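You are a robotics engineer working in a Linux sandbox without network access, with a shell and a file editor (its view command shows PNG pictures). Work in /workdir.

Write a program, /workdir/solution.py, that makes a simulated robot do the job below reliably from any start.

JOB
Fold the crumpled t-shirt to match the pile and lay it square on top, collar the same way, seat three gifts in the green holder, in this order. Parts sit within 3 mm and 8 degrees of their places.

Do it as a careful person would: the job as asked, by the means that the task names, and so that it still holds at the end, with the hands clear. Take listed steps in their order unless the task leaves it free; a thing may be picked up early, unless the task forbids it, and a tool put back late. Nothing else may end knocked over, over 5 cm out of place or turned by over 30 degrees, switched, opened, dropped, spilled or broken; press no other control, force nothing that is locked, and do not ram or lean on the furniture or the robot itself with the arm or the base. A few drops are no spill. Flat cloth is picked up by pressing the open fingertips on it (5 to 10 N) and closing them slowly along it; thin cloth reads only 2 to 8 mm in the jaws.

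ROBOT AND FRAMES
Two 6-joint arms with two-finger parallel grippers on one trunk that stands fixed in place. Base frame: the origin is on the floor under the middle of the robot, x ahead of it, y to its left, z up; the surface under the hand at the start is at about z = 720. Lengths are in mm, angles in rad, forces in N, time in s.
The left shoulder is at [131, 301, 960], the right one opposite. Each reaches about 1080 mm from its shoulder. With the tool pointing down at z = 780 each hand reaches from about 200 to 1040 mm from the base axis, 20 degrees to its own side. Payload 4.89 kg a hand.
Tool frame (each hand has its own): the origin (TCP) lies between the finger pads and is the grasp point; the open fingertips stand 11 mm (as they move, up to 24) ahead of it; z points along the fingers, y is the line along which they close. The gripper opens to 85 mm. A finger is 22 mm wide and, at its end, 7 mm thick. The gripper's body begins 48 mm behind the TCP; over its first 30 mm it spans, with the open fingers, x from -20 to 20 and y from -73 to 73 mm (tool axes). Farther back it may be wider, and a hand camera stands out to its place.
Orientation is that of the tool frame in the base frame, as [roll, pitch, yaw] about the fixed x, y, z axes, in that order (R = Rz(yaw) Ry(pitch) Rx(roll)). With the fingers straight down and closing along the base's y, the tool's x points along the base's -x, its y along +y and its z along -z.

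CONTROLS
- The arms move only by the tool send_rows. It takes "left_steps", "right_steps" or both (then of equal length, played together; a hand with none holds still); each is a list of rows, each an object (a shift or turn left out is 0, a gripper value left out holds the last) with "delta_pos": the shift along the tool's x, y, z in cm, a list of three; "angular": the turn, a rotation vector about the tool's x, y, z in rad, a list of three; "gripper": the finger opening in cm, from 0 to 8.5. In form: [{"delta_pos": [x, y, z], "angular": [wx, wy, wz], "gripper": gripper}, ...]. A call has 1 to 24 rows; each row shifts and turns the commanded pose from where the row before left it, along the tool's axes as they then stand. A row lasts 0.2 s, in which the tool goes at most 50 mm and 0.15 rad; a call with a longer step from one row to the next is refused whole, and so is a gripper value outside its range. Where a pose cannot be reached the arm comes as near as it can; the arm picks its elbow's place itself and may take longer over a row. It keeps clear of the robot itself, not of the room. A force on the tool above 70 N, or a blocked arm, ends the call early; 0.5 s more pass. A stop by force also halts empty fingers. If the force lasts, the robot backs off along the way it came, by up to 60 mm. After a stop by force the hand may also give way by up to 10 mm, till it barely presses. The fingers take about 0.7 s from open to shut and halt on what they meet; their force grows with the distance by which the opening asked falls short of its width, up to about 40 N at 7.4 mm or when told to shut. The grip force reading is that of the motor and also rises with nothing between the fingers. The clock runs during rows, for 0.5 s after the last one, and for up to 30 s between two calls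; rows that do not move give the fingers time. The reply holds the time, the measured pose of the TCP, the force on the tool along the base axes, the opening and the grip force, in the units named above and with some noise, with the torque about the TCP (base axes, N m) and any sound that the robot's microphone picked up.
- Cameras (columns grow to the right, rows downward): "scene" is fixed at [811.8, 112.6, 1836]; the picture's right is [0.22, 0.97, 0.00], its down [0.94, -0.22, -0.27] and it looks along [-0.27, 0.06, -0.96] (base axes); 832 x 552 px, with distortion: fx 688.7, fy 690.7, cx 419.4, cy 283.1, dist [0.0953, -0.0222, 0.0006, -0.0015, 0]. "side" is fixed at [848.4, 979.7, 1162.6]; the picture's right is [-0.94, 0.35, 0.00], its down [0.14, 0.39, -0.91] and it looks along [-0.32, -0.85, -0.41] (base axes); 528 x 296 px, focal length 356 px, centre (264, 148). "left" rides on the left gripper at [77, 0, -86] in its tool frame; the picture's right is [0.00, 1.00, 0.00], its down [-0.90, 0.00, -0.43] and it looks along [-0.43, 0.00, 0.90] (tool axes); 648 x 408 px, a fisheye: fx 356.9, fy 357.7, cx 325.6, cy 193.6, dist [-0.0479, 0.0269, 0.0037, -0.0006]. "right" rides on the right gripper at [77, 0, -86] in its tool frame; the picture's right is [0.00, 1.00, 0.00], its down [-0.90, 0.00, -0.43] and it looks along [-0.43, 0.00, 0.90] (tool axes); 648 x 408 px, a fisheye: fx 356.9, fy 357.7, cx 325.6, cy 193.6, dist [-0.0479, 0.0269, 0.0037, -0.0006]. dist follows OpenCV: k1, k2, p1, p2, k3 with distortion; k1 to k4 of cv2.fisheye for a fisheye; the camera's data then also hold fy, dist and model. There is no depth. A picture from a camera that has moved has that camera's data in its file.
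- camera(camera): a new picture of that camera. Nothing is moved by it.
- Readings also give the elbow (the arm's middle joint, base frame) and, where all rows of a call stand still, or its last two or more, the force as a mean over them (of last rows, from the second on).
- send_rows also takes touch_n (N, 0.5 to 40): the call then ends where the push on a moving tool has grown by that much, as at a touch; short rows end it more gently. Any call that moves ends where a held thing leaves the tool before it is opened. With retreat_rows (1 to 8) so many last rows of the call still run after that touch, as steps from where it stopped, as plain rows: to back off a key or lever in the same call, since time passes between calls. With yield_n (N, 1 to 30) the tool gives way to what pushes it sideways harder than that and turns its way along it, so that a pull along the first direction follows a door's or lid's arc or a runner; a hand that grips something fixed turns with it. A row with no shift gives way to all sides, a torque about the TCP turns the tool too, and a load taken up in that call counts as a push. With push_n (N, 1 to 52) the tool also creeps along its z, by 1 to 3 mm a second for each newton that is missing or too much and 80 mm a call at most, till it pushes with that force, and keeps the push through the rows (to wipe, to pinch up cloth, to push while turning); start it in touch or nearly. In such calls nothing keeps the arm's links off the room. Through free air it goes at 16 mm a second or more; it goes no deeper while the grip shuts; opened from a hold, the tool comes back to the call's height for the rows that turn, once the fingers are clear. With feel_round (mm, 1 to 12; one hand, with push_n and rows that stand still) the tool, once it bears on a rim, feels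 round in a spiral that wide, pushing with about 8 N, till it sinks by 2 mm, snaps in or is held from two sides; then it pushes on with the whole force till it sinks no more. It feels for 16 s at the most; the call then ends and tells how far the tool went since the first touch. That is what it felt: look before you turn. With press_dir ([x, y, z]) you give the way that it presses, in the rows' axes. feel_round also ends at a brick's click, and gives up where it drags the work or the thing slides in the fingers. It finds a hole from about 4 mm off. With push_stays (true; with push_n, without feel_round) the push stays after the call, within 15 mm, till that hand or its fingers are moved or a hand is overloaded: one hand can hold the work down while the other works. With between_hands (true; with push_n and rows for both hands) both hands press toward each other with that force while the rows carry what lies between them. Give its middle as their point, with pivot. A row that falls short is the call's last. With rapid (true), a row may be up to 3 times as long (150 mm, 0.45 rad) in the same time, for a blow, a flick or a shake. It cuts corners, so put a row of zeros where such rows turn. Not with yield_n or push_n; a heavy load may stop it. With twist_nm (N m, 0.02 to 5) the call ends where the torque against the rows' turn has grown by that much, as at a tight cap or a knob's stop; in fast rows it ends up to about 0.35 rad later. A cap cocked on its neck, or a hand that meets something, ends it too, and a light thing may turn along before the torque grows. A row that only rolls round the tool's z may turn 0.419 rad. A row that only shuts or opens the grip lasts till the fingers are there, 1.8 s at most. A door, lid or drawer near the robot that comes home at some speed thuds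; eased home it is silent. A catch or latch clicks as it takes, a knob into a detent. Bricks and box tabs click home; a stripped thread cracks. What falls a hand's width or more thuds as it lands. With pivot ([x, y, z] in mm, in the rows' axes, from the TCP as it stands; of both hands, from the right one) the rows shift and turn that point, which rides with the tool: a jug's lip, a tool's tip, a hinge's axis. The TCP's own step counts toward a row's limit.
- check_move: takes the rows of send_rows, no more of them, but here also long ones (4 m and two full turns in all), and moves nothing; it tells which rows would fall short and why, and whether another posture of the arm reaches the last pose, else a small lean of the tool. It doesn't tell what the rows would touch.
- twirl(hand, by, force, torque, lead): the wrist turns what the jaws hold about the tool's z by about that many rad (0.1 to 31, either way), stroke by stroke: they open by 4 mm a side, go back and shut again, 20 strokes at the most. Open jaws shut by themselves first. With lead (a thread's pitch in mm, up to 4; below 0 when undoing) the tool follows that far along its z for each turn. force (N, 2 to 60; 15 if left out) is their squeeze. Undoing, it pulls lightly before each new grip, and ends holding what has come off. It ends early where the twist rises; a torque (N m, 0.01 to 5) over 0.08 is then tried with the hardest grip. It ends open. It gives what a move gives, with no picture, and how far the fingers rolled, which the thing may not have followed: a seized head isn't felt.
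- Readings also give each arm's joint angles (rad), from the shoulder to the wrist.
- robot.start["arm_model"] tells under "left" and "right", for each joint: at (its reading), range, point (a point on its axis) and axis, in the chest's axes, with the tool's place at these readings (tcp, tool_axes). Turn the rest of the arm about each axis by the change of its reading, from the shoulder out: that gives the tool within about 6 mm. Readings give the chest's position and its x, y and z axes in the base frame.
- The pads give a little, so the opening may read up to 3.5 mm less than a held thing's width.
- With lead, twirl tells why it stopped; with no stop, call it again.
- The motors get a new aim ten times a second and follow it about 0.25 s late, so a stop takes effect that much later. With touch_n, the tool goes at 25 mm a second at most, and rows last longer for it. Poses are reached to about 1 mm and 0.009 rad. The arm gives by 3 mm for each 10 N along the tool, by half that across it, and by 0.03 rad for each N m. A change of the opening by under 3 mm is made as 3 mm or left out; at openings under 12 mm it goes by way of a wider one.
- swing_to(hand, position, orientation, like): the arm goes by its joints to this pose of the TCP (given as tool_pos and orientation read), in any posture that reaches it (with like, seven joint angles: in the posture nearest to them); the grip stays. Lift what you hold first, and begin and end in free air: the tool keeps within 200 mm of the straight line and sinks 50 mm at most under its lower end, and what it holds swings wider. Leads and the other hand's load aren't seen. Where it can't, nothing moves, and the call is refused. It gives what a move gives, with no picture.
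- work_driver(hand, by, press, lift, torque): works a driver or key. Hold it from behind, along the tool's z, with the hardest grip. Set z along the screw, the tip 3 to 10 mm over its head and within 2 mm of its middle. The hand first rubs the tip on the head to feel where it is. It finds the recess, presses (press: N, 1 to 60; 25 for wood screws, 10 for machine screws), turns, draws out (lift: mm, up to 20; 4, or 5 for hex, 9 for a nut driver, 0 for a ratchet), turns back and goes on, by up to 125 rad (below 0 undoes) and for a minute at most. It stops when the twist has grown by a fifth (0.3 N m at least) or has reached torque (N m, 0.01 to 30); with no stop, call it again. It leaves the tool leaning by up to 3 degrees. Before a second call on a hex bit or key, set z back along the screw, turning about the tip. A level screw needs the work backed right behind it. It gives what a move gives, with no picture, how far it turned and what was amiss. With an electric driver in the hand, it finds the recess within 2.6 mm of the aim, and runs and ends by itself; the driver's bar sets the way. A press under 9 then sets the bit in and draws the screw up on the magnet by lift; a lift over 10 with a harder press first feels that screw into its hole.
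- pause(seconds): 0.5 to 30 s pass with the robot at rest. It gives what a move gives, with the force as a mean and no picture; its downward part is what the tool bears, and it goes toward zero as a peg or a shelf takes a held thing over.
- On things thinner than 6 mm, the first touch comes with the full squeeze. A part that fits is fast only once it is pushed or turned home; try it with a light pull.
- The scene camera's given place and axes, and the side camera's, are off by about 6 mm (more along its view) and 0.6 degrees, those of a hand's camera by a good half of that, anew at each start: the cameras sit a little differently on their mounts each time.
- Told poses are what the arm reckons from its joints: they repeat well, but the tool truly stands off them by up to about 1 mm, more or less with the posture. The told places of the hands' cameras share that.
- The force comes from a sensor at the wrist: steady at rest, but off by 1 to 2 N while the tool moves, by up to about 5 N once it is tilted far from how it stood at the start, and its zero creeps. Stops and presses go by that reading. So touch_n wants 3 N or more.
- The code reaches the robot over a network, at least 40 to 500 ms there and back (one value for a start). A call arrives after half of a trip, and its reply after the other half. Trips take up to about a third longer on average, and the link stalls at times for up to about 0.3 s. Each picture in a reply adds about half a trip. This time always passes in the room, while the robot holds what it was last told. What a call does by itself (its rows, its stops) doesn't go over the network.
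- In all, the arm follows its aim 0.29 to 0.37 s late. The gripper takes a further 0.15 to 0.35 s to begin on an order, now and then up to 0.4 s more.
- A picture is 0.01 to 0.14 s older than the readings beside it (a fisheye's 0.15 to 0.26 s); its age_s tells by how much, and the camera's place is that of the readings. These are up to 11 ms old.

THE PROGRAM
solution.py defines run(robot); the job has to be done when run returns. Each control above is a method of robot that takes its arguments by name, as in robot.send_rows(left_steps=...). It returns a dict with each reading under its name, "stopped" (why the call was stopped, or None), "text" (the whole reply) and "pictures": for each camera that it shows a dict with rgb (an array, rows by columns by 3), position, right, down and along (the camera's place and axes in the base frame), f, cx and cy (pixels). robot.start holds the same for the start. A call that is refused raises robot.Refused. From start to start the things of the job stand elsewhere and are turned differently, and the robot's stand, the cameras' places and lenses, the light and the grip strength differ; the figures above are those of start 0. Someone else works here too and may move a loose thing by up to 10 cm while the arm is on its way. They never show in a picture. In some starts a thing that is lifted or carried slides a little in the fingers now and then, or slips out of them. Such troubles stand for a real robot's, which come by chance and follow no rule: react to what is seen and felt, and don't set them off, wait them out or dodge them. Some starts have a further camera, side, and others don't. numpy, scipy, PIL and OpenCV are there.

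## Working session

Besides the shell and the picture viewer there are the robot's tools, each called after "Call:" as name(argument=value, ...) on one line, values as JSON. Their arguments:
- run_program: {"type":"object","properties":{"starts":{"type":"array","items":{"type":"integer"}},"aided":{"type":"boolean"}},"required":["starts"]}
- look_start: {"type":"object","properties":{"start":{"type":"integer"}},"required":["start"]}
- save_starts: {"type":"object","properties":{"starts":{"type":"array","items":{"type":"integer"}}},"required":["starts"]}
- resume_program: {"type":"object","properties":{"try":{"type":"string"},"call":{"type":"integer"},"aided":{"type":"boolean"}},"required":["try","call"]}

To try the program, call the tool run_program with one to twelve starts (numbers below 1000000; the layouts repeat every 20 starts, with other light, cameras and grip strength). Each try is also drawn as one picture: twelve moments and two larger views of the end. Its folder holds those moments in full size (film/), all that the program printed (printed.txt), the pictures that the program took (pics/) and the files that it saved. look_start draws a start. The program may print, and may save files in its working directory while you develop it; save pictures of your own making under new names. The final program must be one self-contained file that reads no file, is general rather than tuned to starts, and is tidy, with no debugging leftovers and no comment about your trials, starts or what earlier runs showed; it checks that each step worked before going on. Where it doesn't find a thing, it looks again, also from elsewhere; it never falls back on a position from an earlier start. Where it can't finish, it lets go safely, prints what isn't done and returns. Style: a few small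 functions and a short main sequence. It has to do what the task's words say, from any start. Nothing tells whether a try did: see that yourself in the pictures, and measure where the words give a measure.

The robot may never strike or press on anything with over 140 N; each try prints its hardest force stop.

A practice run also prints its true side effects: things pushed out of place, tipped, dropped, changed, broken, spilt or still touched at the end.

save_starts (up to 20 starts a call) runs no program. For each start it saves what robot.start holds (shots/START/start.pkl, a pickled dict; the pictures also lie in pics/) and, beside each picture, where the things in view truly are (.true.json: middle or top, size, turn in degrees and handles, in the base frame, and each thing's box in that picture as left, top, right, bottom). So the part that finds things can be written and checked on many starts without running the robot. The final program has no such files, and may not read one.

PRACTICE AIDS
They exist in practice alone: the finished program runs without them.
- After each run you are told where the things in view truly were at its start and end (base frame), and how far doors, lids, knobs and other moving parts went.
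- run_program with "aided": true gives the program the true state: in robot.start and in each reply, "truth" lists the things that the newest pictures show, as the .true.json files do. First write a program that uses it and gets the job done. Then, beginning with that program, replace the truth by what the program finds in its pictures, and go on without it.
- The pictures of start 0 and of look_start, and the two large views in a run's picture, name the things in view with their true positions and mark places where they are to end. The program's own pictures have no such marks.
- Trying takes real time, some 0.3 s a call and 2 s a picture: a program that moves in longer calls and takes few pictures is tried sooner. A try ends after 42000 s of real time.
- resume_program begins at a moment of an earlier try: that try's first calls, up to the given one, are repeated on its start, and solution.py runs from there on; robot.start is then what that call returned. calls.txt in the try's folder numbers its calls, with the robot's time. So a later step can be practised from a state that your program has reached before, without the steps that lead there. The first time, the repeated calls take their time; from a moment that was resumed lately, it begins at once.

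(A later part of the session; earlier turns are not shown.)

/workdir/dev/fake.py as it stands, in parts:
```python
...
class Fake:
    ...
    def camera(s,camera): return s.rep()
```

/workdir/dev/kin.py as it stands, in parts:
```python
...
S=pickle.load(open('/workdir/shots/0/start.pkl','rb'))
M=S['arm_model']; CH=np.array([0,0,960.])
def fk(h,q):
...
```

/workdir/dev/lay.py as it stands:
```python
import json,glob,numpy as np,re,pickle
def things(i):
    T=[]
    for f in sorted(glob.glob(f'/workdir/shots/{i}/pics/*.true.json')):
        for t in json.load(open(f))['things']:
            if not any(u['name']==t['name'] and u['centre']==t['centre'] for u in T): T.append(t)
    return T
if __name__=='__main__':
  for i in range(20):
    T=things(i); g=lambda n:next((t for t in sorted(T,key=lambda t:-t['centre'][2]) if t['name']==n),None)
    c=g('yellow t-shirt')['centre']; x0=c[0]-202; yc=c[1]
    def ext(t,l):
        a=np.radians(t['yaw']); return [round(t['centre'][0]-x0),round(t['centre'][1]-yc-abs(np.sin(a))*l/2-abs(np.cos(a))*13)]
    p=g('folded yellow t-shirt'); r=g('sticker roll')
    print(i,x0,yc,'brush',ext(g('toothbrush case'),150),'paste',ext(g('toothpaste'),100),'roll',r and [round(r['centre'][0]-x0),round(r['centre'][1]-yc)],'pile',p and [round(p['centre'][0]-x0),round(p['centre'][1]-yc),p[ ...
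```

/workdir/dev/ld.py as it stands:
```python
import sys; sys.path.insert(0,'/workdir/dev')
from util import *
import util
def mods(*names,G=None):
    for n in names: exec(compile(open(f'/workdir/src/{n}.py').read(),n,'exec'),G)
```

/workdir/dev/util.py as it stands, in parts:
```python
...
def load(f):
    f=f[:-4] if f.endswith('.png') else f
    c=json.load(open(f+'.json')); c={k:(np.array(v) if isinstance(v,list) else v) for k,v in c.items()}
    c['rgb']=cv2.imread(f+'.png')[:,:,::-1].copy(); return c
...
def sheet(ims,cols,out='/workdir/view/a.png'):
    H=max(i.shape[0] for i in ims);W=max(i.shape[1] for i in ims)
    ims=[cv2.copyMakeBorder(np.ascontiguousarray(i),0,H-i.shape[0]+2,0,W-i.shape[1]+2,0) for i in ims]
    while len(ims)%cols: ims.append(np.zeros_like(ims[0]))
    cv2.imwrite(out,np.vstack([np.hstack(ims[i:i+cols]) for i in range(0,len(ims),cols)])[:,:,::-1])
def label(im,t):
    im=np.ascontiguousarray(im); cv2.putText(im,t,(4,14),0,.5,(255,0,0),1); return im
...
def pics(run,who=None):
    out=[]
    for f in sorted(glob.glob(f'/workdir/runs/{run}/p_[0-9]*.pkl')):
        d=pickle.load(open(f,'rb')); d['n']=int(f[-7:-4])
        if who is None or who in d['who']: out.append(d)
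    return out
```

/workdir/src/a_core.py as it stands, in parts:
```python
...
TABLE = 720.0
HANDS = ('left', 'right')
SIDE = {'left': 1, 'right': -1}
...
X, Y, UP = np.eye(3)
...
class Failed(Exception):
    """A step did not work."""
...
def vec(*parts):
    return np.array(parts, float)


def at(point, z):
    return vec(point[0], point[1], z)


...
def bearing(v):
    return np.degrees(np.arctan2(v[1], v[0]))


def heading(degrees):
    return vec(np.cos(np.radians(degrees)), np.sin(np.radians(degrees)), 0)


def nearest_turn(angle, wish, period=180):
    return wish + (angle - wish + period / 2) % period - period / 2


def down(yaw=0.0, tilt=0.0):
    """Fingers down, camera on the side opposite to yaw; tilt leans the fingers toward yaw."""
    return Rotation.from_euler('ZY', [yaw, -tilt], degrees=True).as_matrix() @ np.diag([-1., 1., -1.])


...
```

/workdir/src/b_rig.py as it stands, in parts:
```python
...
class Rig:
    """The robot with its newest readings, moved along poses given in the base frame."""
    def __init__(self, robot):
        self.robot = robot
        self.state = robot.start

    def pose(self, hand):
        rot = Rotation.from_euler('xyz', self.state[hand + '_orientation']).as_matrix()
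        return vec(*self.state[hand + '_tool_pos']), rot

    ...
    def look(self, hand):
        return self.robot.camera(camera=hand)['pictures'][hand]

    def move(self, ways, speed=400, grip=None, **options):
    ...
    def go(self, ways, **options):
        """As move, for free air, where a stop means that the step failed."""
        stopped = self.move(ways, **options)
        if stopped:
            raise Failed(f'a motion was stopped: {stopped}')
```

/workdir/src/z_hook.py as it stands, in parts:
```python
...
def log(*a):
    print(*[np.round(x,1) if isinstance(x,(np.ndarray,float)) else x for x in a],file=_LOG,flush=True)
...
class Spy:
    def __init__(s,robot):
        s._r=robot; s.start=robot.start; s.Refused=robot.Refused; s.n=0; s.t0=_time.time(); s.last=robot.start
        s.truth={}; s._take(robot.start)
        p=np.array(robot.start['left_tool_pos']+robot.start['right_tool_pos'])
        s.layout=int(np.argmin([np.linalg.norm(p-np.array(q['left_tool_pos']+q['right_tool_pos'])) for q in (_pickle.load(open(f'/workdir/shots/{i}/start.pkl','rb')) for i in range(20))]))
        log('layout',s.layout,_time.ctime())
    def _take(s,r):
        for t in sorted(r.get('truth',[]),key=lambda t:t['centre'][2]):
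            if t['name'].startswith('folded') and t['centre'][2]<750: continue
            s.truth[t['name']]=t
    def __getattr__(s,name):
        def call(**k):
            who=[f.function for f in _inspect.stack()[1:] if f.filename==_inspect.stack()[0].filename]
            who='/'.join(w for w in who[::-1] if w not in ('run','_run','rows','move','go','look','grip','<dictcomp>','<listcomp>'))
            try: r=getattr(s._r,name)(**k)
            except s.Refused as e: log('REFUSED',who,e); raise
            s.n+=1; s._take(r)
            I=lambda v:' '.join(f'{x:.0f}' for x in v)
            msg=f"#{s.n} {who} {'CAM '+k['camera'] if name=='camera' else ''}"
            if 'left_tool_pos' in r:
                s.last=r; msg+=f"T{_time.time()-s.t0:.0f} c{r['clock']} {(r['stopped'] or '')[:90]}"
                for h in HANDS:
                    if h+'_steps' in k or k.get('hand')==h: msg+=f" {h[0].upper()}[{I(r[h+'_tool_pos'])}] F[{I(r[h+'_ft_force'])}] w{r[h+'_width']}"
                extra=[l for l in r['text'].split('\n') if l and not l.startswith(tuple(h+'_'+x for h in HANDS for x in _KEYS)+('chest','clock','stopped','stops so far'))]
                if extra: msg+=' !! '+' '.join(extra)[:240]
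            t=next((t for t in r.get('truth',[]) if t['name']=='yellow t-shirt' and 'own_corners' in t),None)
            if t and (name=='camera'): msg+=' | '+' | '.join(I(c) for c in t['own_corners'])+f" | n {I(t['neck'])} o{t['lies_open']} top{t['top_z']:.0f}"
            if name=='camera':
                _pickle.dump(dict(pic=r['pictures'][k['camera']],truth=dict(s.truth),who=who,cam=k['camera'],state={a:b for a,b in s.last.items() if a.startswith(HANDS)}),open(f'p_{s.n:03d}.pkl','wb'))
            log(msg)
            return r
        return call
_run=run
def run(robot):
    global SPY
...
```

View /workdir/view/a.png

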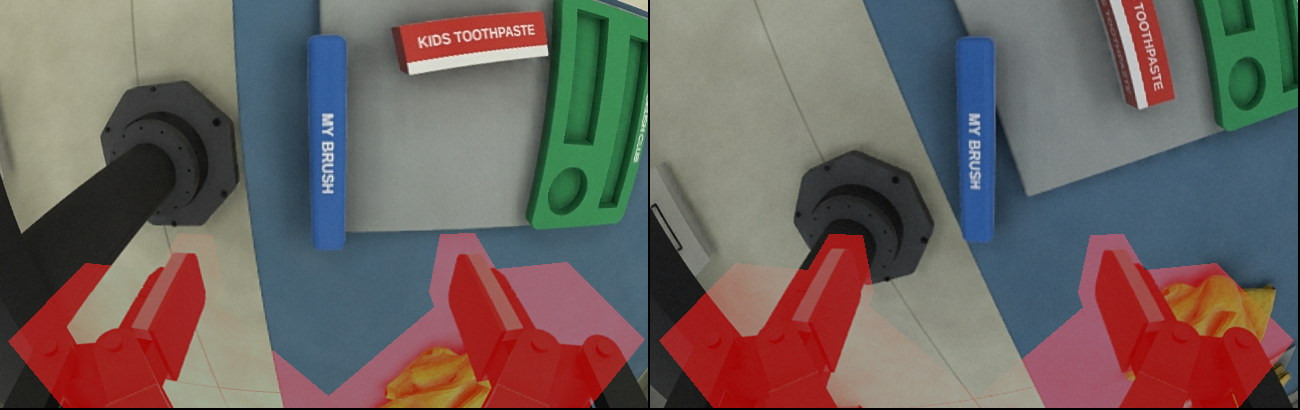

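```bash
cd /workdir && grep -h -o "stopped[^[]*" runs/00[2-7]*/log.txt | cut -c1-90 | sed 's/row [0-9]*/row N/' | sort | uniq -c | sort -rn | head; cat dev/kin.py; cat > src/c_see.py <<'E'


# ---------------------------------------------------------------- pictures

def axes(cam):
    return np.array([cam['right'], cam['down'], cam['along']], float)


def project(cam, points):
    x, y, z = np.moveaxis((points - cam['position']) @ axes(cam).T, -1, 0)
    radius = np.maximum(np.hypot(x, y), 1e-9)
    angle = np.arctan2(radius, z)
    scale = angle * np.polyval(np.r_[cam['dist'][::-1], 1], angle**2) / radius
    return np.stack([x * scale * cam['f'] + cam['cx'], y * scale * cam['fy'] + cam['cy']], -1)


def corrected(cam, error):
    """The camera with its mounting error (a shift and a turn in its own axes) taken out."""
    right, below, along = Rotation.from_rotvec(error[3:]).as_matrix().T @ axes(cam)
    return {**cam, 'position': cam['position'] + error[:3] @ axes(cam), 'right': right, 'down': below, 'along': along}


def tints(rgb):
    """Per pixel, the logarithms of red over green, blue over green, and green."""
    red, green, blue = np.log(cv2.GaussianBlur(rgb.astype(np.float32), (0, 0), 0.6) + 4).transpose(2, 0, 1)
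    return np.stack([red - green, blue - green, green], -1)


def clear_of_fingers(cam, pos, rot):
    """Mask of the pixels that the hand's own open fingers do not hide."""
    clear = np.ones(cam['rgb'].shape[:2], np.float32)
    for outline in (((39, 14), (53, 14), (39, -28), (57, -28)), ((36, -20), (72, -20), (22, -55), (110, -55))):
        for side in (1, -1):
            corners = np.array([(x, side * y, z) for x in (-14, 14) for y, z in outline])
            cv2.fillConvexPoly(clear, cv2.convexHull(project(cam, pos + corners @ rot.T).astype(np.int32)), 0)
    return clear


def view(point, distance, yaw=0.0, tilt=0.0):
    """Tool pose that shows the point in the middle of the free part of the hand's picture."""
    rot = down(yaw, tilt)
    return point - rot @ (vec(77, 0, -86) + distance * vec(-0.24, 0, 0.97)), rot


def morph(mask, operation, size):
    disc = cv2.getStructuringElement(cv2.MORPH_ELLIPSE, (size, size))
    return cv2.morphologyEx(mask.astype(np.uint8), operation, disc) > 0


class Plan:
    """Pictures redrawn from straight above at height z: 1 mm a cell, rows along x, columns along y."""

    def __init__(self, cams, centre, half, z):
        self.origin = np.round(at(centre, 0) - vec(half, half, 0)) + UP * z
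        self.cells = self.origin + np.stack(np.mgrid[:2 * half, :2 * half, :1], -1)[:, :, 0]
        self.tint = np.zeros(self.cells.shape, np.float32)
        steepest = np.zeros(self.cells.shape[:2])
        for cam in cams:
            pixels = project(cam, self.cells).astype(np.float32)
            steep = cv2.remap(cam['clear'], pixels, None, cv2.INTER_NEAREST) * (cam['position'][2] - z)
            steep /= np.linalg.norm(self.cells - cam['position'], axis=2)
            better = steep > steepest
            self.tint[better] = cv2.remap(cam['tint'], pixels, None, cv2.INTER_LINEAR, borderMode=cv2.BORDER_REPLICATE)[better]
            steepest[better] = steep[better]
        self.seen = steepest > 0

    def points(self, cells):
        """Base-frame points of OpenCV's (column, row) pairs."""
        cells = np.reshape(cells, (-1, 2))
        return self.origin + np.c_[cells[:, ::-1], np.zeros(len(cells))]

    def cover(self, points):
        """Mask of the convex hull of the points."""
        hull = cv2.convexHull(np.round(points - self.origin)[:, 1::-1].astype(np.int32))
        return cv2.fillConvexPoly(np.zeros(self.seen.shape, np.uint8), hull, 1) > 0

    def colour(self, name):
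        """Mask of a colour, judged against the table's own."""
        red, blue, _ = self.tint.transpose(2, 0, 1)
        return self.seen & {'table': np.hypot(red, blue) < 0.12,
                            'pale': np.hypot(red - 0.29, blue + 0.2) < 0.15,
                            'yellow': (blue < -0.6) & (red > 0.15) & (red < 0.2 - 0.6 * blue),
                            'green': (blue < -0.33) & (red < -0.2),
                            'blue': (blue > 0.16) & (red < -0.1),
                            'red': (blue > -0.6) & (red > 0.7)}[name]

    def outlines(self, mask, least=200):
        """Outlines of the mask's blobs of at least that area, largest first."""
        found = cv2.findContours(mask.astype(np.uint8), cv2.RETR_EXTERNAL, cv2.CHAIN_APPROX_NONE)[0]
        return [self.points(c) for c in sorted(found, key=cv2.contourArea, reverse=True) if cv2.contourArea(c) >= least]


def matches(a, b):
    """Pairs of points that show the same detail in two plans."""
    lights = [p.tint[..., 2] + p.tint[..., 1] / 2 for p in (a, b)]
    greys = [np.uint8(np.clip(128 + 150 * (g - cv2.GaussianBlur(g, (0, 0), 8)), 0, 255)) for g in lights]
    both = morph(a.seen & b.seen, cv2.MORPH_ERODE, 31).astype(np.uint8)
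    first = cv2.goodFeaturesToTrack(greys[0], 60, 0.02, 8, mask=both, blockSize=7)
    if first is None:
        return np.zeros((2, 0, 3))
    second = cv2.calcOpticalFlowPyrLK(*greys, first, None, winSize=(15, 15), maxLevel=2)[0]
    back = cv2.calcOpticalFlowPyrLK(*greys[::-1], second, None, winSize=(15, 15), maxLevel=2)[0]
    good = np.linalg.norm(back - first, axis=2)[:, 0] < 0.3
    return a.points(first[good]), b.points(second[good])


def mounting_error(cams, centre):
    """The camera's error that makes the sight lines to the same details meet."""
    plans = [Plan([cam], centre, 190, centre[2]) for cam in cams]
    pairs = [[(cams[k], (seen - cams[k]['position']) @ axes(cams[k]).T) for k, seen in zip((i, j), matches(plans[i], plans[j]))]
             for i in range(len(cams)) for j in range(i)]
    usual = vec(3, 3, 3, 0.005, 0.005, 0.005)

    def gaps(error):
        out = [3 * error]
        for (a, p), (b, q) in pairs:
            a, b = corrected(a, error * usual), corrected(b, error * usual)
            across = np.cross(p @ axes(a), q @ axes(b))
            gap = across @ (a['position'] - b['position']) / np.linalg.norm(across, axis=1)
            out.append(np.sign(gap) * np.sqrt(np.log1p((gap / 0.5)**2)))
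        return np.concatenate(out)
    return least_squares(gaps, np.zeros(6)).x * usual
E
cat >> dev/ld.py <<'E'
def cam_of(d):
    c=dict(d['pic']); h=d['cam']; s=d['state']
    c['clear']=clear_of_fingers(c,vec(*s[h+'_tool_pos']),Rotation.from_euler('xyz',s[h+'_orientation']).as_matrix())
    t=tints(c['rgb']); c['tint']=t-np.median(t[t[...,1]-t[...,0]>.25],0); return c
E
cat > /tmp/v.py <<'E'
exec(open('/workdir/dev/ld.py').read()); mods('a_core','b_rig','c_see',G=globals())
import time
ims=[]
for st in (21,23,25,27,36):
    D=[d for d in pics(f'007_start{st}') if d['cam']=='left' and d['n']>2]
    T=pickle.load(open(f'/workdir/runs/007_start{st}/truth.pkl','rb')); c=vec(*T['gift holder']['centre'])
    cams=[cam_of(d) for d in D]
    t=time.time(); e=mounting_error(cams,at(c-X*70,745)); print(st,np.round(e[:3],1),np.round(np.degrees(e[3:]),2),time.time()-t)
    e2=mounting_error(cams[-3:],at(c-X*70,745)); print('  3',np.round(e2[:3],1),np.round(np.degrees(e2[3:]),2))
    for E in (e,e2):
        o=[]
        for cam in cams[-3:]:
            p=Plan([corrected(cam,E)],c,130,742); m=morph(p.colour('green'),cv2.MORPH_CLOSE,15)
            q=p.cells[m]; o.append([(np.percentile(q[:,k],1)+np.percentile(q[:,k],99))/2-c[k] for k in (0,1)])
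        print('     ',np.round(o,1).tolist())
    im=cams[0]['rgb'].copy(); im[cams[0]['clear']==0,0]=160; ims.append(im[204:])
sheet(ims[:4],2)
# sensitivity
def cam_at(pose):
    p,R=pose; return dict(position=p+R@vec(77,0,-86),right=R@vec(0,1,0),down=R@vec(-.9,0,-.436),along=R@vec(-.436,0,.9))
rng=np.random.default_rng(0); P=np.c_[rng.uniform(-100,100,(25,2)),rng.uniform(-10,10,25)]
for V in ([(260,-90,0),(260,0,0),(260,90,0)],[(260,-90,0),(260,0,25),(260,90,20),(260,0,-20)],[(300,-90,0),(200,0,25),(300,90,20),(300,0,-20)],[(220,-90,0),(220,-45,20),(220,0,-25),(220,45,20),(220,90,0)],[(300,-90,0),(300,0,25),(300,90,20),(300,0,-20),(480,0,0)]):
    C=[cam_at(view(np.zeros(3),*v)) for v in V]
    def f(e):
        o=[]
        for i in range(len(C)):
            for j in range(i):
                a,b=corrected(C[i],e),corrected(C[j],e); n=np.cross((P-C[i]['position'])@axes(C[i]).T@axes(a),(P-C[j]['position'])@axes(C[j]).T@axes(b)); o.append(n@(a['position']-b['position'])/np.linalg.norm(n,axis=1))
        return np.concatenate(o)
    J=np.stack([f(np.eye(6)[k]*1e-4)/1e-4 for k in range(6)],1); S=np.sqrt(np.diag(np.linalg.inv(J.T@J/1.**2+np.diag(1/vec(3,3,3,.005,.005,.005)**2)))); print(V,np.round(S[:3],2),np.round(np.degrees(S[3:]),2))
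E
python3 /tmp/v.py
```

```text
      2 stopped in row N (left hand): the arm was blocked (hand on the other a L
      1 stopped in row N (right hand): the force on the tool passed its limit L
      1 stopped in row N (right hand): the force on the tool passed its limit  L
      1 stopped in row N (left hand): the held thing left the tool; the comma L
      1 stopped in row N (left hand): the force on the tool passed its limit  L
import numpy as np,pickle
from scipy.spatial.transform import Rotation as Rot
S=pickle.load(open('/workdir/shots/0/start.pkl','rb'))
M=S['arm_model']; CH=np.array([0,0,960.])
def fk(h,q):
    m=M[h]; R=np.eye(3); t=np.zeros(3); pts=[];ax=[]
    for i in range(7):
        a=np.array(m['axis'][i]);p=np.array(m['point'][i])
        pts.append(R@p+t+CH); ax.append(R@a)
        if i==2: continue
        Ri=Rot.from_rotvec(a/np.linalg.norm(a)*(q[i]-m['at'][i])).as_matrix()
        t=R@(p-Ri@p)+t; R=R@Ri
    return R@np.array(m['tcp'])+t+CH, R@np.array(m['tool_axes']).T, np.array(pts),np.array(ax)
def ik(h,p,Q,q0=None,it=60):
    q=np.array(M[h]['at'] if q0 is None else q0,float); lim=np.array(M[h]['range'])
    for _ in range(it):
        t,R,pts,ax=fk(h,q)
        e=np.r_[np.array(p)-t,300*Rot.from_matrix(Q@R.T).as_rotvec()]
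        if np.linalg.norm(e)<.2: break
        J=np.vstack([np.cross(ax,t-pts).T,300*ax.T])
        d=J.T@np.linalg.solve(J@J.T+100*np.eye(6),e)
        d*=min(1,.3/np.abs(d).max()); q=np.clip(q+d,lim[:,0],lim[:,1])
    return q,np.linalg.norm(e)
if __name__=='__main__':
    exec(open('/workdir/dev/lib0.py').read())
    def zmax(h,x,y,Q):
        q=None;best=0
        for z in range(800,1900,20):
            q,e=ik(h,[x,y,z],Q,q)
            if e<2 and q[3]>.25: best=z
            elif best: break
        return best
    for tilt in (0,30,60,90):
        print('tilt',tilt)
        for x in (450,600,750,900,1000,1100,1200):
            print(x,[zmax('left',x,y,down(np.degrees(np.arctan2(y-420,x-60)),tilt)) for y in (-300,-100,100,300,500)])
21 [-0.2  2.6  1.5] [-0.19 -0.1  -0.2 ] 0.38816261291503906
  3 [0.1 0.1 0.1] [-0.02 -0.17 -0.08]
      [[1.5, -1.0], [-0.5, -2.5], [-0.5, 0.0]]
      [[-2.5, -1.0], [-0.5, 1.5], [-0.5, -4.0]]
23 [0.  1.7 0.9] [-0.09 -0.35  0.13] 0.351520299911499
  3 [-0.5  0.2  0.1] [-0.07 -0.2  -0.09]
      [[-0.5, -1.5], [-1.0, -1.5], [-1.0, -1.5]]
      [[-2.5, -1.0], [-1.0, 0.5], [-0.5, -3.5]]
25 [1.9 0.9 0.4] [0.05 0.27 0.29] 0.3535807132720947
  3 [2.5 0.4 0.1] [-0.02  0.18  0.05]
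      [[0.5, 1.0], [0.0, 1.0], [0.0, 1.0]]
      [[0.5, 1.0], [0.0, 0.5], [0.5, 1.0]]
27 [0.1 2.3 1.2] [-0.1   0.    0.31] 0.3300626277923584
  3 [-0.  0.  0.] [0.02 0.1  0.04]
      [[0.0, 0.0], [0.0, -1.0], [0.5, 0.0]]
      [[-3.0, 0.0], [-0.5, 2.0], [0.5, -3.5]]
36 [ 5.7  0.3 -0. ] [ 0.23  0.18 -0.21] 0.35892486572265625
  3 [5.5 0.4 0.2] [ 0.11  0.14 -0.01]
      [[-1.0, -1.0], [1.0, 0.5], [2.5, -1.0]]
      [[0.0, -1.0], [1.0, 0.0], [1.5, -1.0]]
[(260, -90, 0), (260, 0, 0), (260, 90, 0)] [0.84 2.16 2.16] [0.22 0.19 0.27]
[(260, -90, 0), (260, 0, 25), (260, 90, 20), (260, 0, -20)] [0.64 0.9  1.19] [0.14 0.16 0.21]
[(300, -90, 0), (200, 0, 25), (300, 90, 20), (300, 0, -20)] [0.39 0.62 0.7 ] [0.09 0.09 0.2 ]
[(220, -90, 0), (220, -45, 20), (220, 0, -25), (220, 45, 20), (220, 90, 0)] [0.5  0.65 0.89] [0.12 0.15 0.2 ]
[(300, -90, 0), (300, 0, 25), (300, 90, 20), (300, 0, -20), (480, 0, 0)] [0.24 0.38 0.48] [0.05 0.06 0.19]
```

View /workdir/view/a.png

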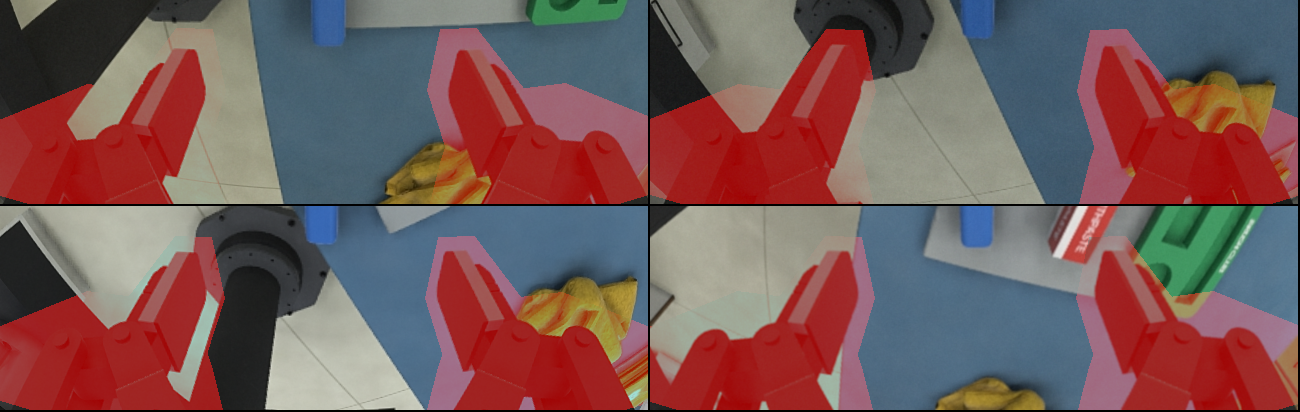

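```bash
cd /workdir && grep -B3 -A2 "held thing" runs/00[2-7]*/log.txt | cut -c1-260; cat > /tmp/v.py <<'E'
exec(open('/workdir/dev/ld.py').read()); mods('a_core','b_rig','c_see',G=globals())
ims=[]
for st in (21,23,28,31,34,37):
    D=pics(f'007_start{st}')[:2]
    p=Plan([cam_of(d) for d in D],vec(750,0,0),620,735)
    im=np.zeros(p.tint.shape,np.uint8); im[p.seen]=60
    for n,c in dict(table=(0,0,110),pale=(0,0,0),yellow=(255,220,0),green=(0,200,0),blue=(0,120,255),red=(255,0,0)).items(): im[p.colour(n)]=c
    m=p.colour('pale'); im[m]=np.clip(60+200*p.tint[m][:,2:],0,255)
    ims.append(label(cv2.resize(im[250:1050],None,fx=.6,fy=.6,interpolation=cv2.INTER_AREA),str(st)))
sheet(ims,2)
E
python3 /tmp/v.py
```

```text
runs/006_start10/log.txt-#17 send T807 c39.8  L[880 274 776] F[0 -1 -1] w32.0 R[785 291 775] F[1 -1 2] w32.4 | 884 255 732 | 775 293 721 | 869 277 721 | 540 284 726 | n 777 310 750 o0.27 top794
runs/006_start10/log.txt-#18 send T902 c42.3  L[878 272 750] F[0 0 4] w32.0 R[787 291 755] F[2 -1 9] w42.4 | 884 252 737 | 776 292 721 | 869 276 721 | 543 290 726 | n 777 310 734 o0.27 top788
runs/006_start10/log.txt-#19 send T1085 c44.5  L[863 276 749] F[2 -0 5] w4.4 R[800 285 758] F[-1 -2 11] w3.6 | 851 260 749 | 781 293 721 | 862 277 720 | 584 327 728 | n 796 307 735 o0.24 top789
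runs/006_start10/log.txt:#20 send T1269 c47.2 stopped in row 10 (left hand): the held thing left the tool; the comma L[792 260 860] F[0 -1 1] w0.0 R[770 86 860] F[0 -1 0] w3.6 | 811 93 750 | 765 204 721 | 859 241 732 | 600 132 728 | n 792 169 764 o0.22 top852
runs/006_start10/log.txt-#21 came T1276 c  | 812 94 751 | 765 204 721 | 859 241 732 | 600 132 728 | n 792 169 764 o0.22 top852
runs/006_start10/log.txt-#22 came T1288 c  | 812 94 750 | 765 204 721 | 859 241 732 | 600 132 728 | n 791 169 764 o0.22 top852
```

View /workdir/view/a.png

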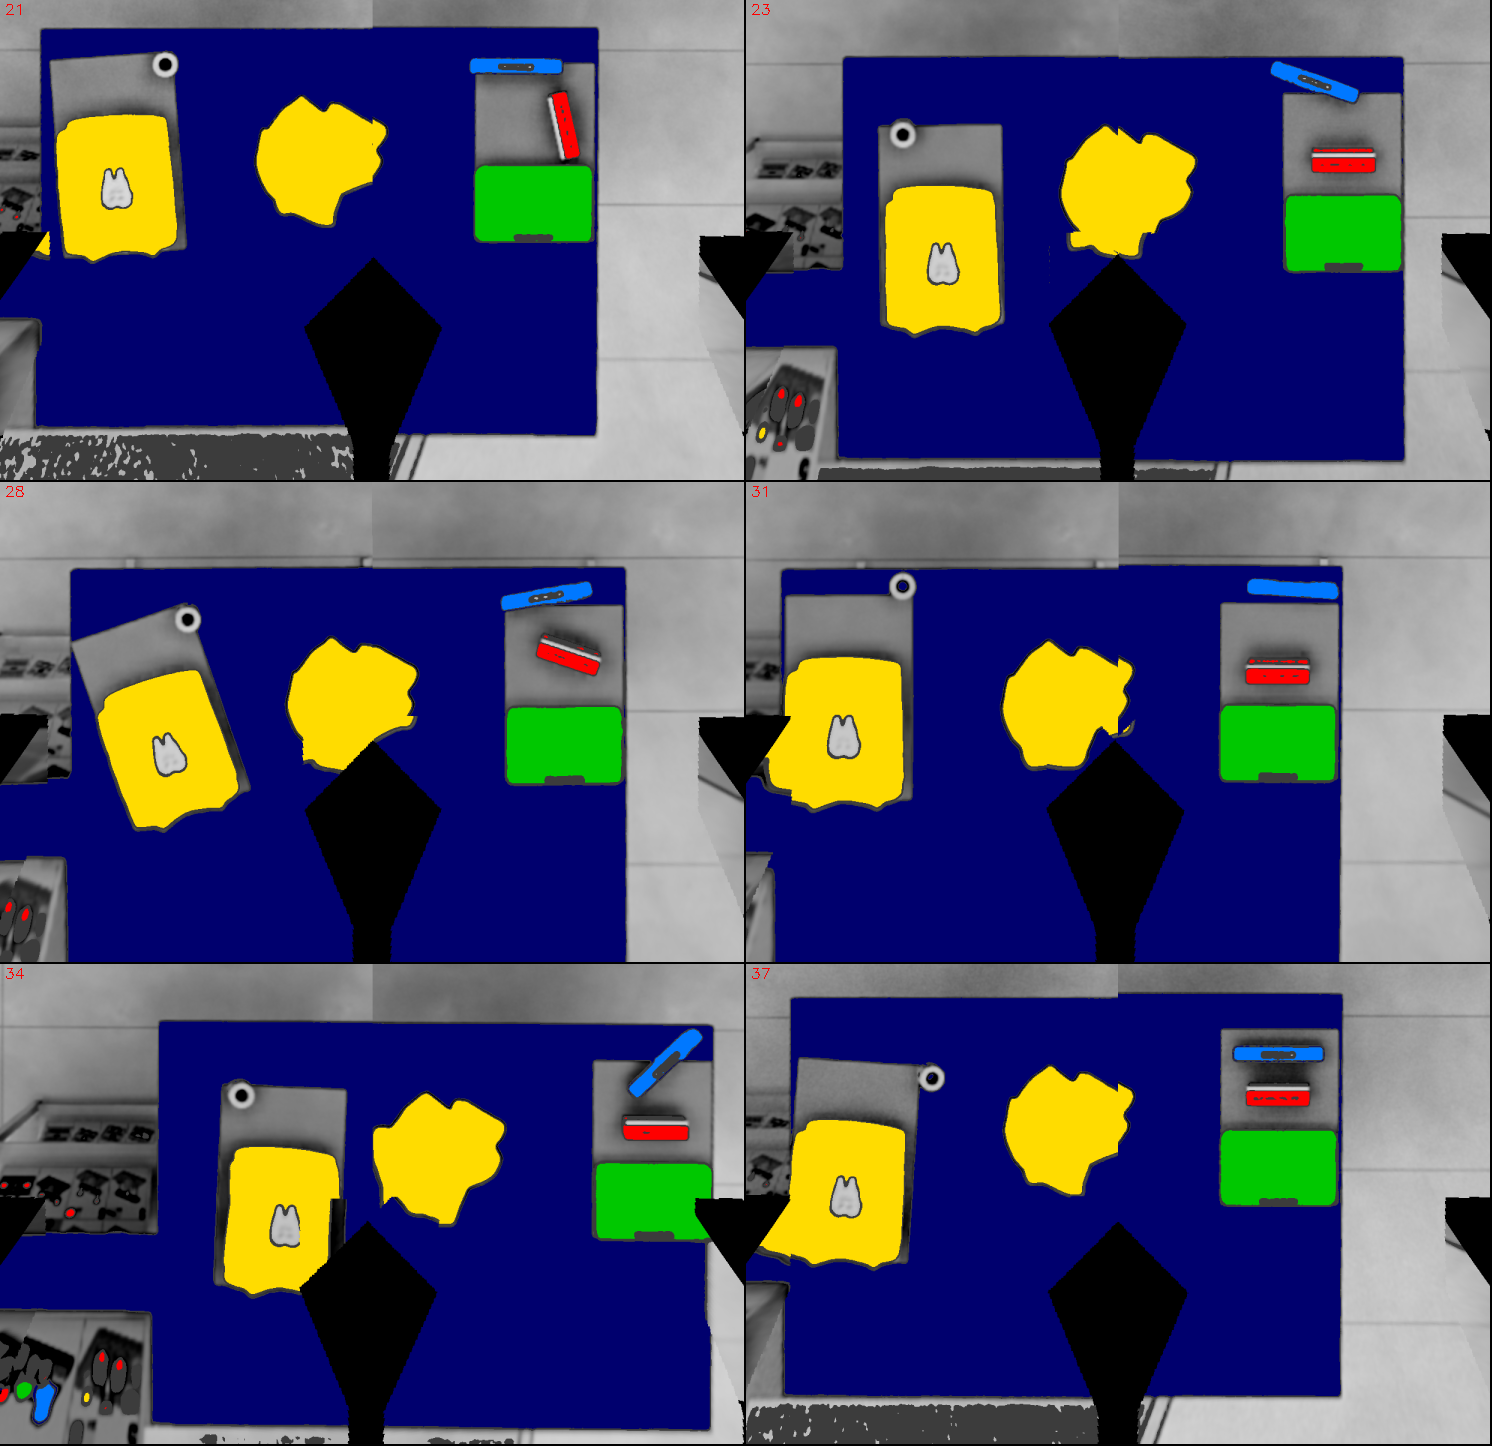

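```bash
cd /workdir && cat > /tmp/v.py <<'E'
exec(open('/workdir/dev/ld.py').read()); mods('a_core','b_rig','c_see',G=globals())
for st in (21,25,36):
    o=[]
    for d in pics(f'007_start{st}'):
        t=tints(d['pic']['rgb']); m=(t[...,1]-t[...,0]>.25)&(t[...,1]-t[...,0]<.8); o.append((d['cam'][0],*np.round(np.median(t[m],0).astype(float),2).tolist(),round(m.mean(),2).item()))
    print(o)
import kin
print(np.round(kin.fk('left',kin.M['left']['at'])[2]),kin.M['left']['range'])
E
python3 /tmp/v.py
```

```text
[('l', -0.29, 0.14, 4.62, 0.26), ('r', -0.27, 0.11, 4.55, 0.31), ('r', -0.27, 0.11, 4.57, 0.37), ('r', -0.27, 0.11, 4.48, 0.34), ('r', -0.27, 0.11, 4.47, 0.28), ('l', -0.29, 0.14, 4.63, 0.33), ('l', -0.29, 0.14, 4.58, 0.35), ('l', -0.3, 0.13, 4.59, 0.3), ('l', -0.3, 0.13, 4.66, 0.33), ('l', -0.29, 0.13, 4.7, 0.53), ('l', -0.3, 0.13, 4.56, 0.57), ('l', -0.31, 0.13, 4.67, 0.39)]
[('l', -0.31, 0.21, 4.84, 0.33), ('r', -0.36, 0.24, 4.94, 0.29), ('r', -0.36, 0.24, 4.83, 0.37), ('r', -0.36, 0.24, 4.92, 0.41), ('r', -0.36, 0.24, 4.93, 0.38), ('l', -0.32, 0.21, 4.73, 0.27), ('l', -0.31, 0.21, 4.78, 0.28), ('l', -0.32, 0.2, 4.74, 0.42), ('l', -0.32, 0.2, 4.81, 0.37), ('l', -0.32, 0.2, 4.89, 0.52), ('l', -0.32, 0.2, 4.78, 0.56), ('l', -0.32, 0.2, 4.69, 0.45)]
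[('l', -0.33, 0.19, 4.8, 0.26), ('r', -0.29, 0.17, 4.72, 0.33), ('r', -0.28, 0.17, 4.71, 0.36), ('r', -0.28, 0.17, 4.71, 0.39), ('r', -0.28, 0.17, 4.68, 0.33), ('l', -0.34, 0.19, 4.81, 0.37), ('l', -0.33, 0.19, 4.79, 0.36), ('l', -0.34, 0.18, 4.85, 0.34), ('l', -0.34, 0.19, 4.77, 0.31), ('l', -0.34, 0.18, 4.91, 0.5), ('l', -0.34, 0.18, 4.8, 0.56), ('l', -0.34, 0.18, 4.78, 0.43)]
[[  60.  420.  960.]
 [ 131.  301.  960.]
 [ 131.  301.  960.]
 [  14.  384. 1381.]
 [ 344.  581. 1302.]
 [ 409.  472. 1302.]
 [ 495.  523. 1202.]] [[-2.96706, 2.96706], [-1.65806, 1.95477], [0.0, 0.0], [0.03491, 2.86234], [-1.15192, 4.76475], [-2.96706, 2.96706], [-3.05433, 3.05433]]
```

```bash
cd /workdir && python3 - <<'E'
import re
s=open('src/c_see.py').read()
s=s.replace('''def tints(rgb):
    """Per pixel, the logarithms of red over green, blue over green, and green."""
    red, green, blue = np.log(cv2.GaussianBlur(rgb.astype(np.float32), (0, 0), 0.6) + 4).transpose(2, 0, 1)
    return np.stack([red - green, blue - green, green], -1)


def clear_of_fingers(cam, pos, rot):
    """Mask of the pixels that the hand's own open fingers do not hide."""
    clear = np.ones(cam['rgb'].shape[:2], np.float32)
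    for outline in (((39, 14), (53, 14), (39, -28), (57, -28)), ((36, -20), (72, -20), (22, -55), (110, -55))):
        for side in (1, -1):
            corners = np.array([(x, side * y, z) for x in (-14, 14) for y, z in outline])
            cv2.fillConvexPoly(clear, cv2.convexHull(project(cam, pos + corners @ rot.T).astype(np.int32)), 0)
    return clear
''','''def tints(rgb):
    """Per pixel, the logarithms of red over green, blue over green, and green, less those of the blue table."""
    red, green, blue = np.log(cv2.GaussianBlur(rgb.astype(np.float32), (0, 0), 0.6) + 4).transpose(2, 0, 1)
    tint = np.stack([red - green, blue - green, green], -1)
    table = np.abs(blue - red - 0.52) < 0.28
    if table.mean() < 0.02:
        raise Failed('the table is not in view')
    return tint - np.median(tint[table], axis=0)


def hide(cam, corners):
    """Marks what a convex body hides in the picture as unseen."""
    cv2.fillConvexPoly(cam['clear'], cv2.convexHull(project(cam, corners).astype(np.int32)), 0)


def develop(cam, pos, rot):
    """Adds to a hand's picture its tints and the mask of what the open fingers leave clear."""
    cam = {**cam, 'tint': tints(cam['rgb']), 'clear': np.ones(cam['rgb'].shape[:2], np.float32)}
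    for outline in (((39, 14), (53, 14), (39, -28), (57, -28)), ((36, -20), (72, -20), (22, -55), (110, -55))):
        for side in (1, -1):
            hide(cam, pos + np.array([(x, side * y, z) for x in (-14, 14) for y, z in outline]) @ rot.T)
    return cam
''')
s=s.replace('''    def outlines(self''','''    def white(self):
        """Mask of small things that are lighter than what lies round them."""
        return self.colour('pale') & (cv2.morphologyEx(self.tint[..., 2], cv2.MORPH_TOPHAT, np.ones((45, 45))) > 0.2)

    def outlines(self''')
s=s.replace('out = [3 * error]','out = [1.5 * error]')
open('src/c_see.py','w').write(s)
s=open('src/b_rig.py').read()
s=s.replace('''        self.state = robot.start
''','''        self.state = robot.start
        self.error = {hand: np.zeros(6) for hand in HANDS}
''')
s=s.replace('''        return self.robot.camera(camera=hand)['pictures'][hand]
''','''        cam = self.robot.camera(camera=hand)['pictures'][hand]
        return corrected(develop(cam, *self.pose(hand)), self.error[hand])
''')
s=s.replace('''            raise Failed(f'a motion was stopped: {stopped}')
''','''            raise Failed(f'a motion was stopped: {stopped}')

    def travel(self, goals, clear=TABLE + 130, **options):
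        """Take each hand up, across and down to its goal pose, with the TCP at least at clear on the way."""
        def raised(pose):
            return at(pose[0], max(pose[0][2], clear)), pose[1]
        self.go({h: [raised(self.pose(h)), raised(goal), goal] for h, goal in goals.items()}, **options)

    def watch(self, poses):
        """The pictures of the open hands from these poses."""
        self.travel(poses, speed=600, grip=85)
        return [self.look(hand) for hand in poses]
''')
open('src/b_rig.py','w').write(s)
s=open('dev/ld.py').read()
s=s[:s.index('def cam_of')]+'''def cam_of(d,cal=True):
    h=d['cam']; s=d['state']
    c=develop(d['pic'],vec(*s[h+'_tool_pos']),Rotation.from_euler('xyz',s[h+'_orientation']).as_matrix())
    return corrected(c,d['error']) if cal and 'error' in d else c
'''
open('dev/ld.py','w').write(s)
s=open('src/z_hook.py').read()
a=s.index("        p=np.array(robot.start['left_tool_pos']"); b=s.index("    def _take")
s=s[:a]+"        s.number=int(__import__('os').getcwd().split('start')[-1]) if 'start' in __import__('os').getcwd() else 0; s.layout=s.number%20\n        log('start',s.number,_time.ctime())\n"+s[b:]
s=s.replace("('run','_run','rows','move','go','look','grip','<dictcomp>','<listcomp>')","('run','_run','rows','move','go','look','grip','travel','watch','<dictcomp>','<listcomp>','<lambda>','<genexpr>','attempt','__init__')")
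s=s.replace("'chest','clock','stopped','stops so far')","'chest','clock','stopped','stops so far','left joints allow','right joints allow')")
s=s.replace("w{r[h+'_width']}\"","w{r[h+'_width']} g{r[h+'_grasp_force']:.0f}\"")
s=s.replace("who=who,cam=k['camera'],","who=who,cam=k['camera'],error=RIG.error.get(k['camera']),")
s=s.replace("_run=run\n","_init=Rig.__init__\ndef _new(s,r):\n    global RIG; RIG=s; _init(s,r)\nRig.__init__=_new\nFailed.__init__=lambda s,m:(Exception.__init__(s,m),log('FAILED:',m))[0]\n_run=run\n")
open('src/z_hook.py','w').write(s)
E
cat > src/d_scene.py <<'E'


# ---------------------------------------------------------------- the things on the table

BOARD = TABLE + 8
PILE = (229, 189, TABLE + 50)       # length, width, top
HOLDER = (190, 120, TABLE + 22)
POCKET = 11                         # depth of the holder's pockets
# Per gift: its size, and its pocket's place along the holder and toward the holder's lettering.
GIFTS = {'toothbrush case': ((150, 24, 22), (0, 30)),
         'toothpaste': ((100, 30, 28), (33, -30)),
         'sticker roll': ((40, 40, 26), (-60, -30))}


class Box:
    """A rectangle seen from above."""

    def __init__(self, centre, yaw, length, width):
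        self.centre, self.yaw, self.length, self.width = at(centre, 0), yaw, length, width
        self.along, self.across = heading(yaw), heading(yaw + 90)

    def point(self, u, v, z=0.0):
        return at(self.centre + u * self.along + v * self.across, z)

    def local(self, points):
        return (points - self.centre) @ self.along, (points - self.centre) @ self.across

    def corners(self, z=0.0, margin=0.0):
        return np.array([self.point(u * (self.length / 2 + margin), v * (self.width / 2 + margin), z)
                         for u in (1, -1) for v in (1, -1)])


def even_box(points):
    """The box with the same middle and spread as the points' convex hull; yaw is that of its long side."""
    m = cv2.moments(cv2.convexHull(points[:, :2].astype(np.float32)))
    spread, ways = np.linalg.eigh(np.array([[m['mu20'], m['mu11']], [m['mu11'], m['mu02']]]) / m['m00'])
    return Box(vec(m['m10'], m['m01']) / m['m00'], bearing(ways[:, 1]), *np.sqrt(12 * spread[::-1]))


def tight_box(points, yaw=0.0):
    """The smallest box round the points, with its first side nearest to yaw."""
    centre, _, turn = cv2.minAreaRect(points[:, :2].astype(np.float32))
    box = Box(centre, nearest_turn(turn, yaw, 90), 0, 0)
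    return Box(centre, box.yaw, *np.ptp(box.local(points), axis=1))


def area(outline):
    return cv2.contourArea(outline[:, :2].astype(np.float32))


def overview(rig):
    return rig.watch({h: view(vec(720, 350 * SIDE[h], TABLE), 680, -90 * SIDE[h]) for h in HANDS})


def from_above(rig, hand, box, z, distance, turn=0):
    """Plan of a thing from straight above it, with the picture's long side along the thing's."""
    yaw = nearest_turn(box.yaw + 90, -30 * SIDE[hand]) + turn
    return Plan(rig.watch({hand: view(at(box.centre, z), distance, yaw, -14)}), box.centre, 200, z)


def spot_table(plan):
    """The table top as a box, from its front edge."""
    blobs = plan.outlines(morph(plan.colour('table'), cv2.MORPH_OPEN, 5), 100000)
    if not blobs:
        raise Failed('the table was not found')
    front = np.percentile(blobs[0][:, 0], 3)
    right, left = np.percentile(blobs[0][blobs[0][:, 0] < front + 30, 1], (0, 100))
    return Box(vec(front + 320, (left + right) / 2), 0, 640, left - right)


def spot_pile(plan, within):
    """The yellow blob that is most like a folded shirt."""
    blobs = plan.outlines(morph(plan.colour('yellow') & within, cv2.MORPH_OPEN, 9), 0.7 * PILE[0] * PILE[1])
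    boxes = [(area(blob) / (box.length * box.width), box) for blob in blobs for box in [tight_box(blob)]]
    boxes = [(fill, box) for fill, box in boxes if fill > 0.8 and abs(box.length - PILE[0]) + abs(box.width - PILE[1]) < 70]
    return max(boxes, key=lambda pair: pair[0])[1] if boxes else None


def spot_holder(plan, within):
    """The holder, turned so that its lettering lies on the side of 'across'."""
    green = plan.colour('green') & within
    blobs = plan.outlines(morph(green, cv2.MORPH_OPEN, 3), 0.4 * HOLDER[0] * HOLDER[1])
    if not blobs:
        return None
    box = even_box(blobs[0])
    u, v = box.local(plan.cells[~green & plan.seen])
    rims = [np.sum((np.abs(u) < 40) & (np.abs(side * v - 51) < 4)) for side in (1, -1)]
    return Box(box.centre, box.yaw + 180 * np.argmax(rims), box.length, box.width)


def spot_gift(plan, within, name):
    """A gift's top face, with its right side up or not."""
    length, width, _ = GIFTS[name][0]
    white, red = plan.white() & within, plan.colour('red') & within
    if name == 'sticker roll':
        white &= ~morph(red | plan.colour('blue') | plan.colour('yellow'), cv2.MORPH_CLOSE, 61)
        radius = np.hypot(*np.mgrid[-19:20, -19:20])
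        ring = np.float32((radius > 11) & (radius < 19))
        score = cv2.filter2D(np.float32(white), -1, ring / ring.sum())
        middle = plan.cells.reshape(-1, 3)[score.argmax()]
        mask = white & (np.linalg.norm(plan.cells - middle, axis=2) < 27) & (score.max() > 0.45)
    elif name == 'toothpaste':
        body = morph(morph(red, cv2.MORPH_CLOSE, 7), cv2.MORPH_OPEN, 11)
        mask = body | (white & morph(body, cv2.MORPH_DILATE, 25))
    else:
        mask = plan.colour('blue') & within
    blobs = plan.outlines(morph(morph(mask, cv2.MORPH_CLOSE, 7), cv2.MORPH_OPEN, 5), 0.4 * length * width)
    if not blobs:
        return None
    box = even_box(blobs[0])
    u, v = np.abs(box.local(plan.cells[white]))
    box.upright = {'sticker roll': np.sum(np.hypot(u, v) < 7) < 30,
                   'toothpaste': np.sum((u < 45) & (v > 9) & (v < 15)) > 200,
                   'toothbrush case': np.sum((u < 35) & (v < 6)) > 40}[name]
    return box
E
cat > /tmp/v.py <<'E'
exec(open('/workdir/dev/ld.py').read()); mods('a_core','b_rig','c_see','d_scene',G=globals())
import lay,time
def F(b,t=None): 
    if b is None: return 'None'
    if t is None: return f'({b.centre[0]:.0f},{b.centre[1]:.0f} {b.yaw:.0f} {b.length:.0f}x{b.width:.0f})'
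    return f"({b.centre[0]-t['centre'][0]:.0f},{b.centre[1]-t['centre'][1]:.0f} {nearest_turn(b.yaw-t['yaw'],0,90):.0f} {b.length:.0f}x{b.width:.0f} {int(getattr(b,'upright',1))})"
for st in (21,23,25,27,28,31,32,34,36,37,38,39):
    D=pics(f'007_start{st}')[:2]; T=D[1]['truth']; t=time.time()
    p=Plan([cam_of(d) for d in D],vec(750,0,0),620,750); tb=spot_table(p); w=p.cover(tb.corners(margin=10))
    print(st,F(tb),F(spot_pile(p,w),T['folded yellow t-shirt']),F(spot_holder(p,w),T['gift holder']),round(spot_holder(p,w).yaw),*[F(spot_gift(p,w,n),T[n]) for n in GIFTS],round(time.time()-t,1))
E
python3 /tmp/v.py
```

```text
21 (746,-86 0 640x921) (-11,-2 0 232x186 1) (-9,-2 0 187x120 1) 270 (-6,-3 1 145x23 0) (2,4 4 108x42 1) (-4,-2 -32 37x36 1) 1.1
23 (794,8 0 640x925) (-12,-4 -0 238x184 1) (-11,2 0 186x120 1) 270 (-6,0 1 140x25 0) (5,4 1 117x41 1) (-5,-7 -16 41x39 1) 1.0Traceback (most recent call last):
  File "/tmp/v.py", line 10, in <module>
    print(st,F(tb),F(spot_pile(p,w),T['folded yellow t-shirt']),F(spot_holder(p,w),T['gift holder']),round(spot_holder(p,w).yaw),*[F(spot_gift(p,w,n),T[n]) for n in GIFTS],round(time.time()-t,1))
                                                                                                           ^^^^^^^^^^^^^^^^^^^^
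AttributeError: 'NoneType' object has no attribute 'yaw'
```

```bash
cd /workdir && sed -i 's/,round(spot_holder(p,w).yaw)//' /tmp/v.py && cat >> /tmp/v.py <<'E'
    if st==25: q=p
im=np.uint8(np.clip(128+100*q.tint,0,255)); im[~q.seen]=0; sheet([im[250:1050:2,::2],np.uint8(q.colour('green')[250:1050:2,::2,None]*np.full(3,255))],2); print(np.median(q.tint[q.cover(Box(vec(720,472),0,80,120).corners())],0))
E
python3 /tmp/v.py
```

```text
21 (746,-86 0 640x921) (-11,-2 0 232x186 1) (-9,-2 0 187x120 1) (-6,-3 1 145x23 0) (2,4 4 108x42 1) (-4,-2 -32 37x36 1) 1.0
23 (794,8 0 640x925) (-12,-4 -0 238x184 1) (-11,2 0 186x120 1) (-6,0 1 140x25 0) (5,4 1 117x41 1) (-5,-7 -16 41x39 1) 0.9
25 (741,18 0 640x747) (-15,7 -0 240x186 1) None None None (-11,2 -11 41x36 1) 0.9Traceback (most recent call last):
  File "/tmp/v.py", line 10, in <module>
    print(st,F(tb),F(spot_pile(p,w),T['folded yellow t-shirt']),F(spot_holder(p,w),T['gift holder']),*[F(spot_gift(p,w,n),T[n]) for n in GIFTS],round(time.time()-t,1))
                                                                                   ~^^^^^^^^^^^^^^^
KeyError: 'gift holder'
```

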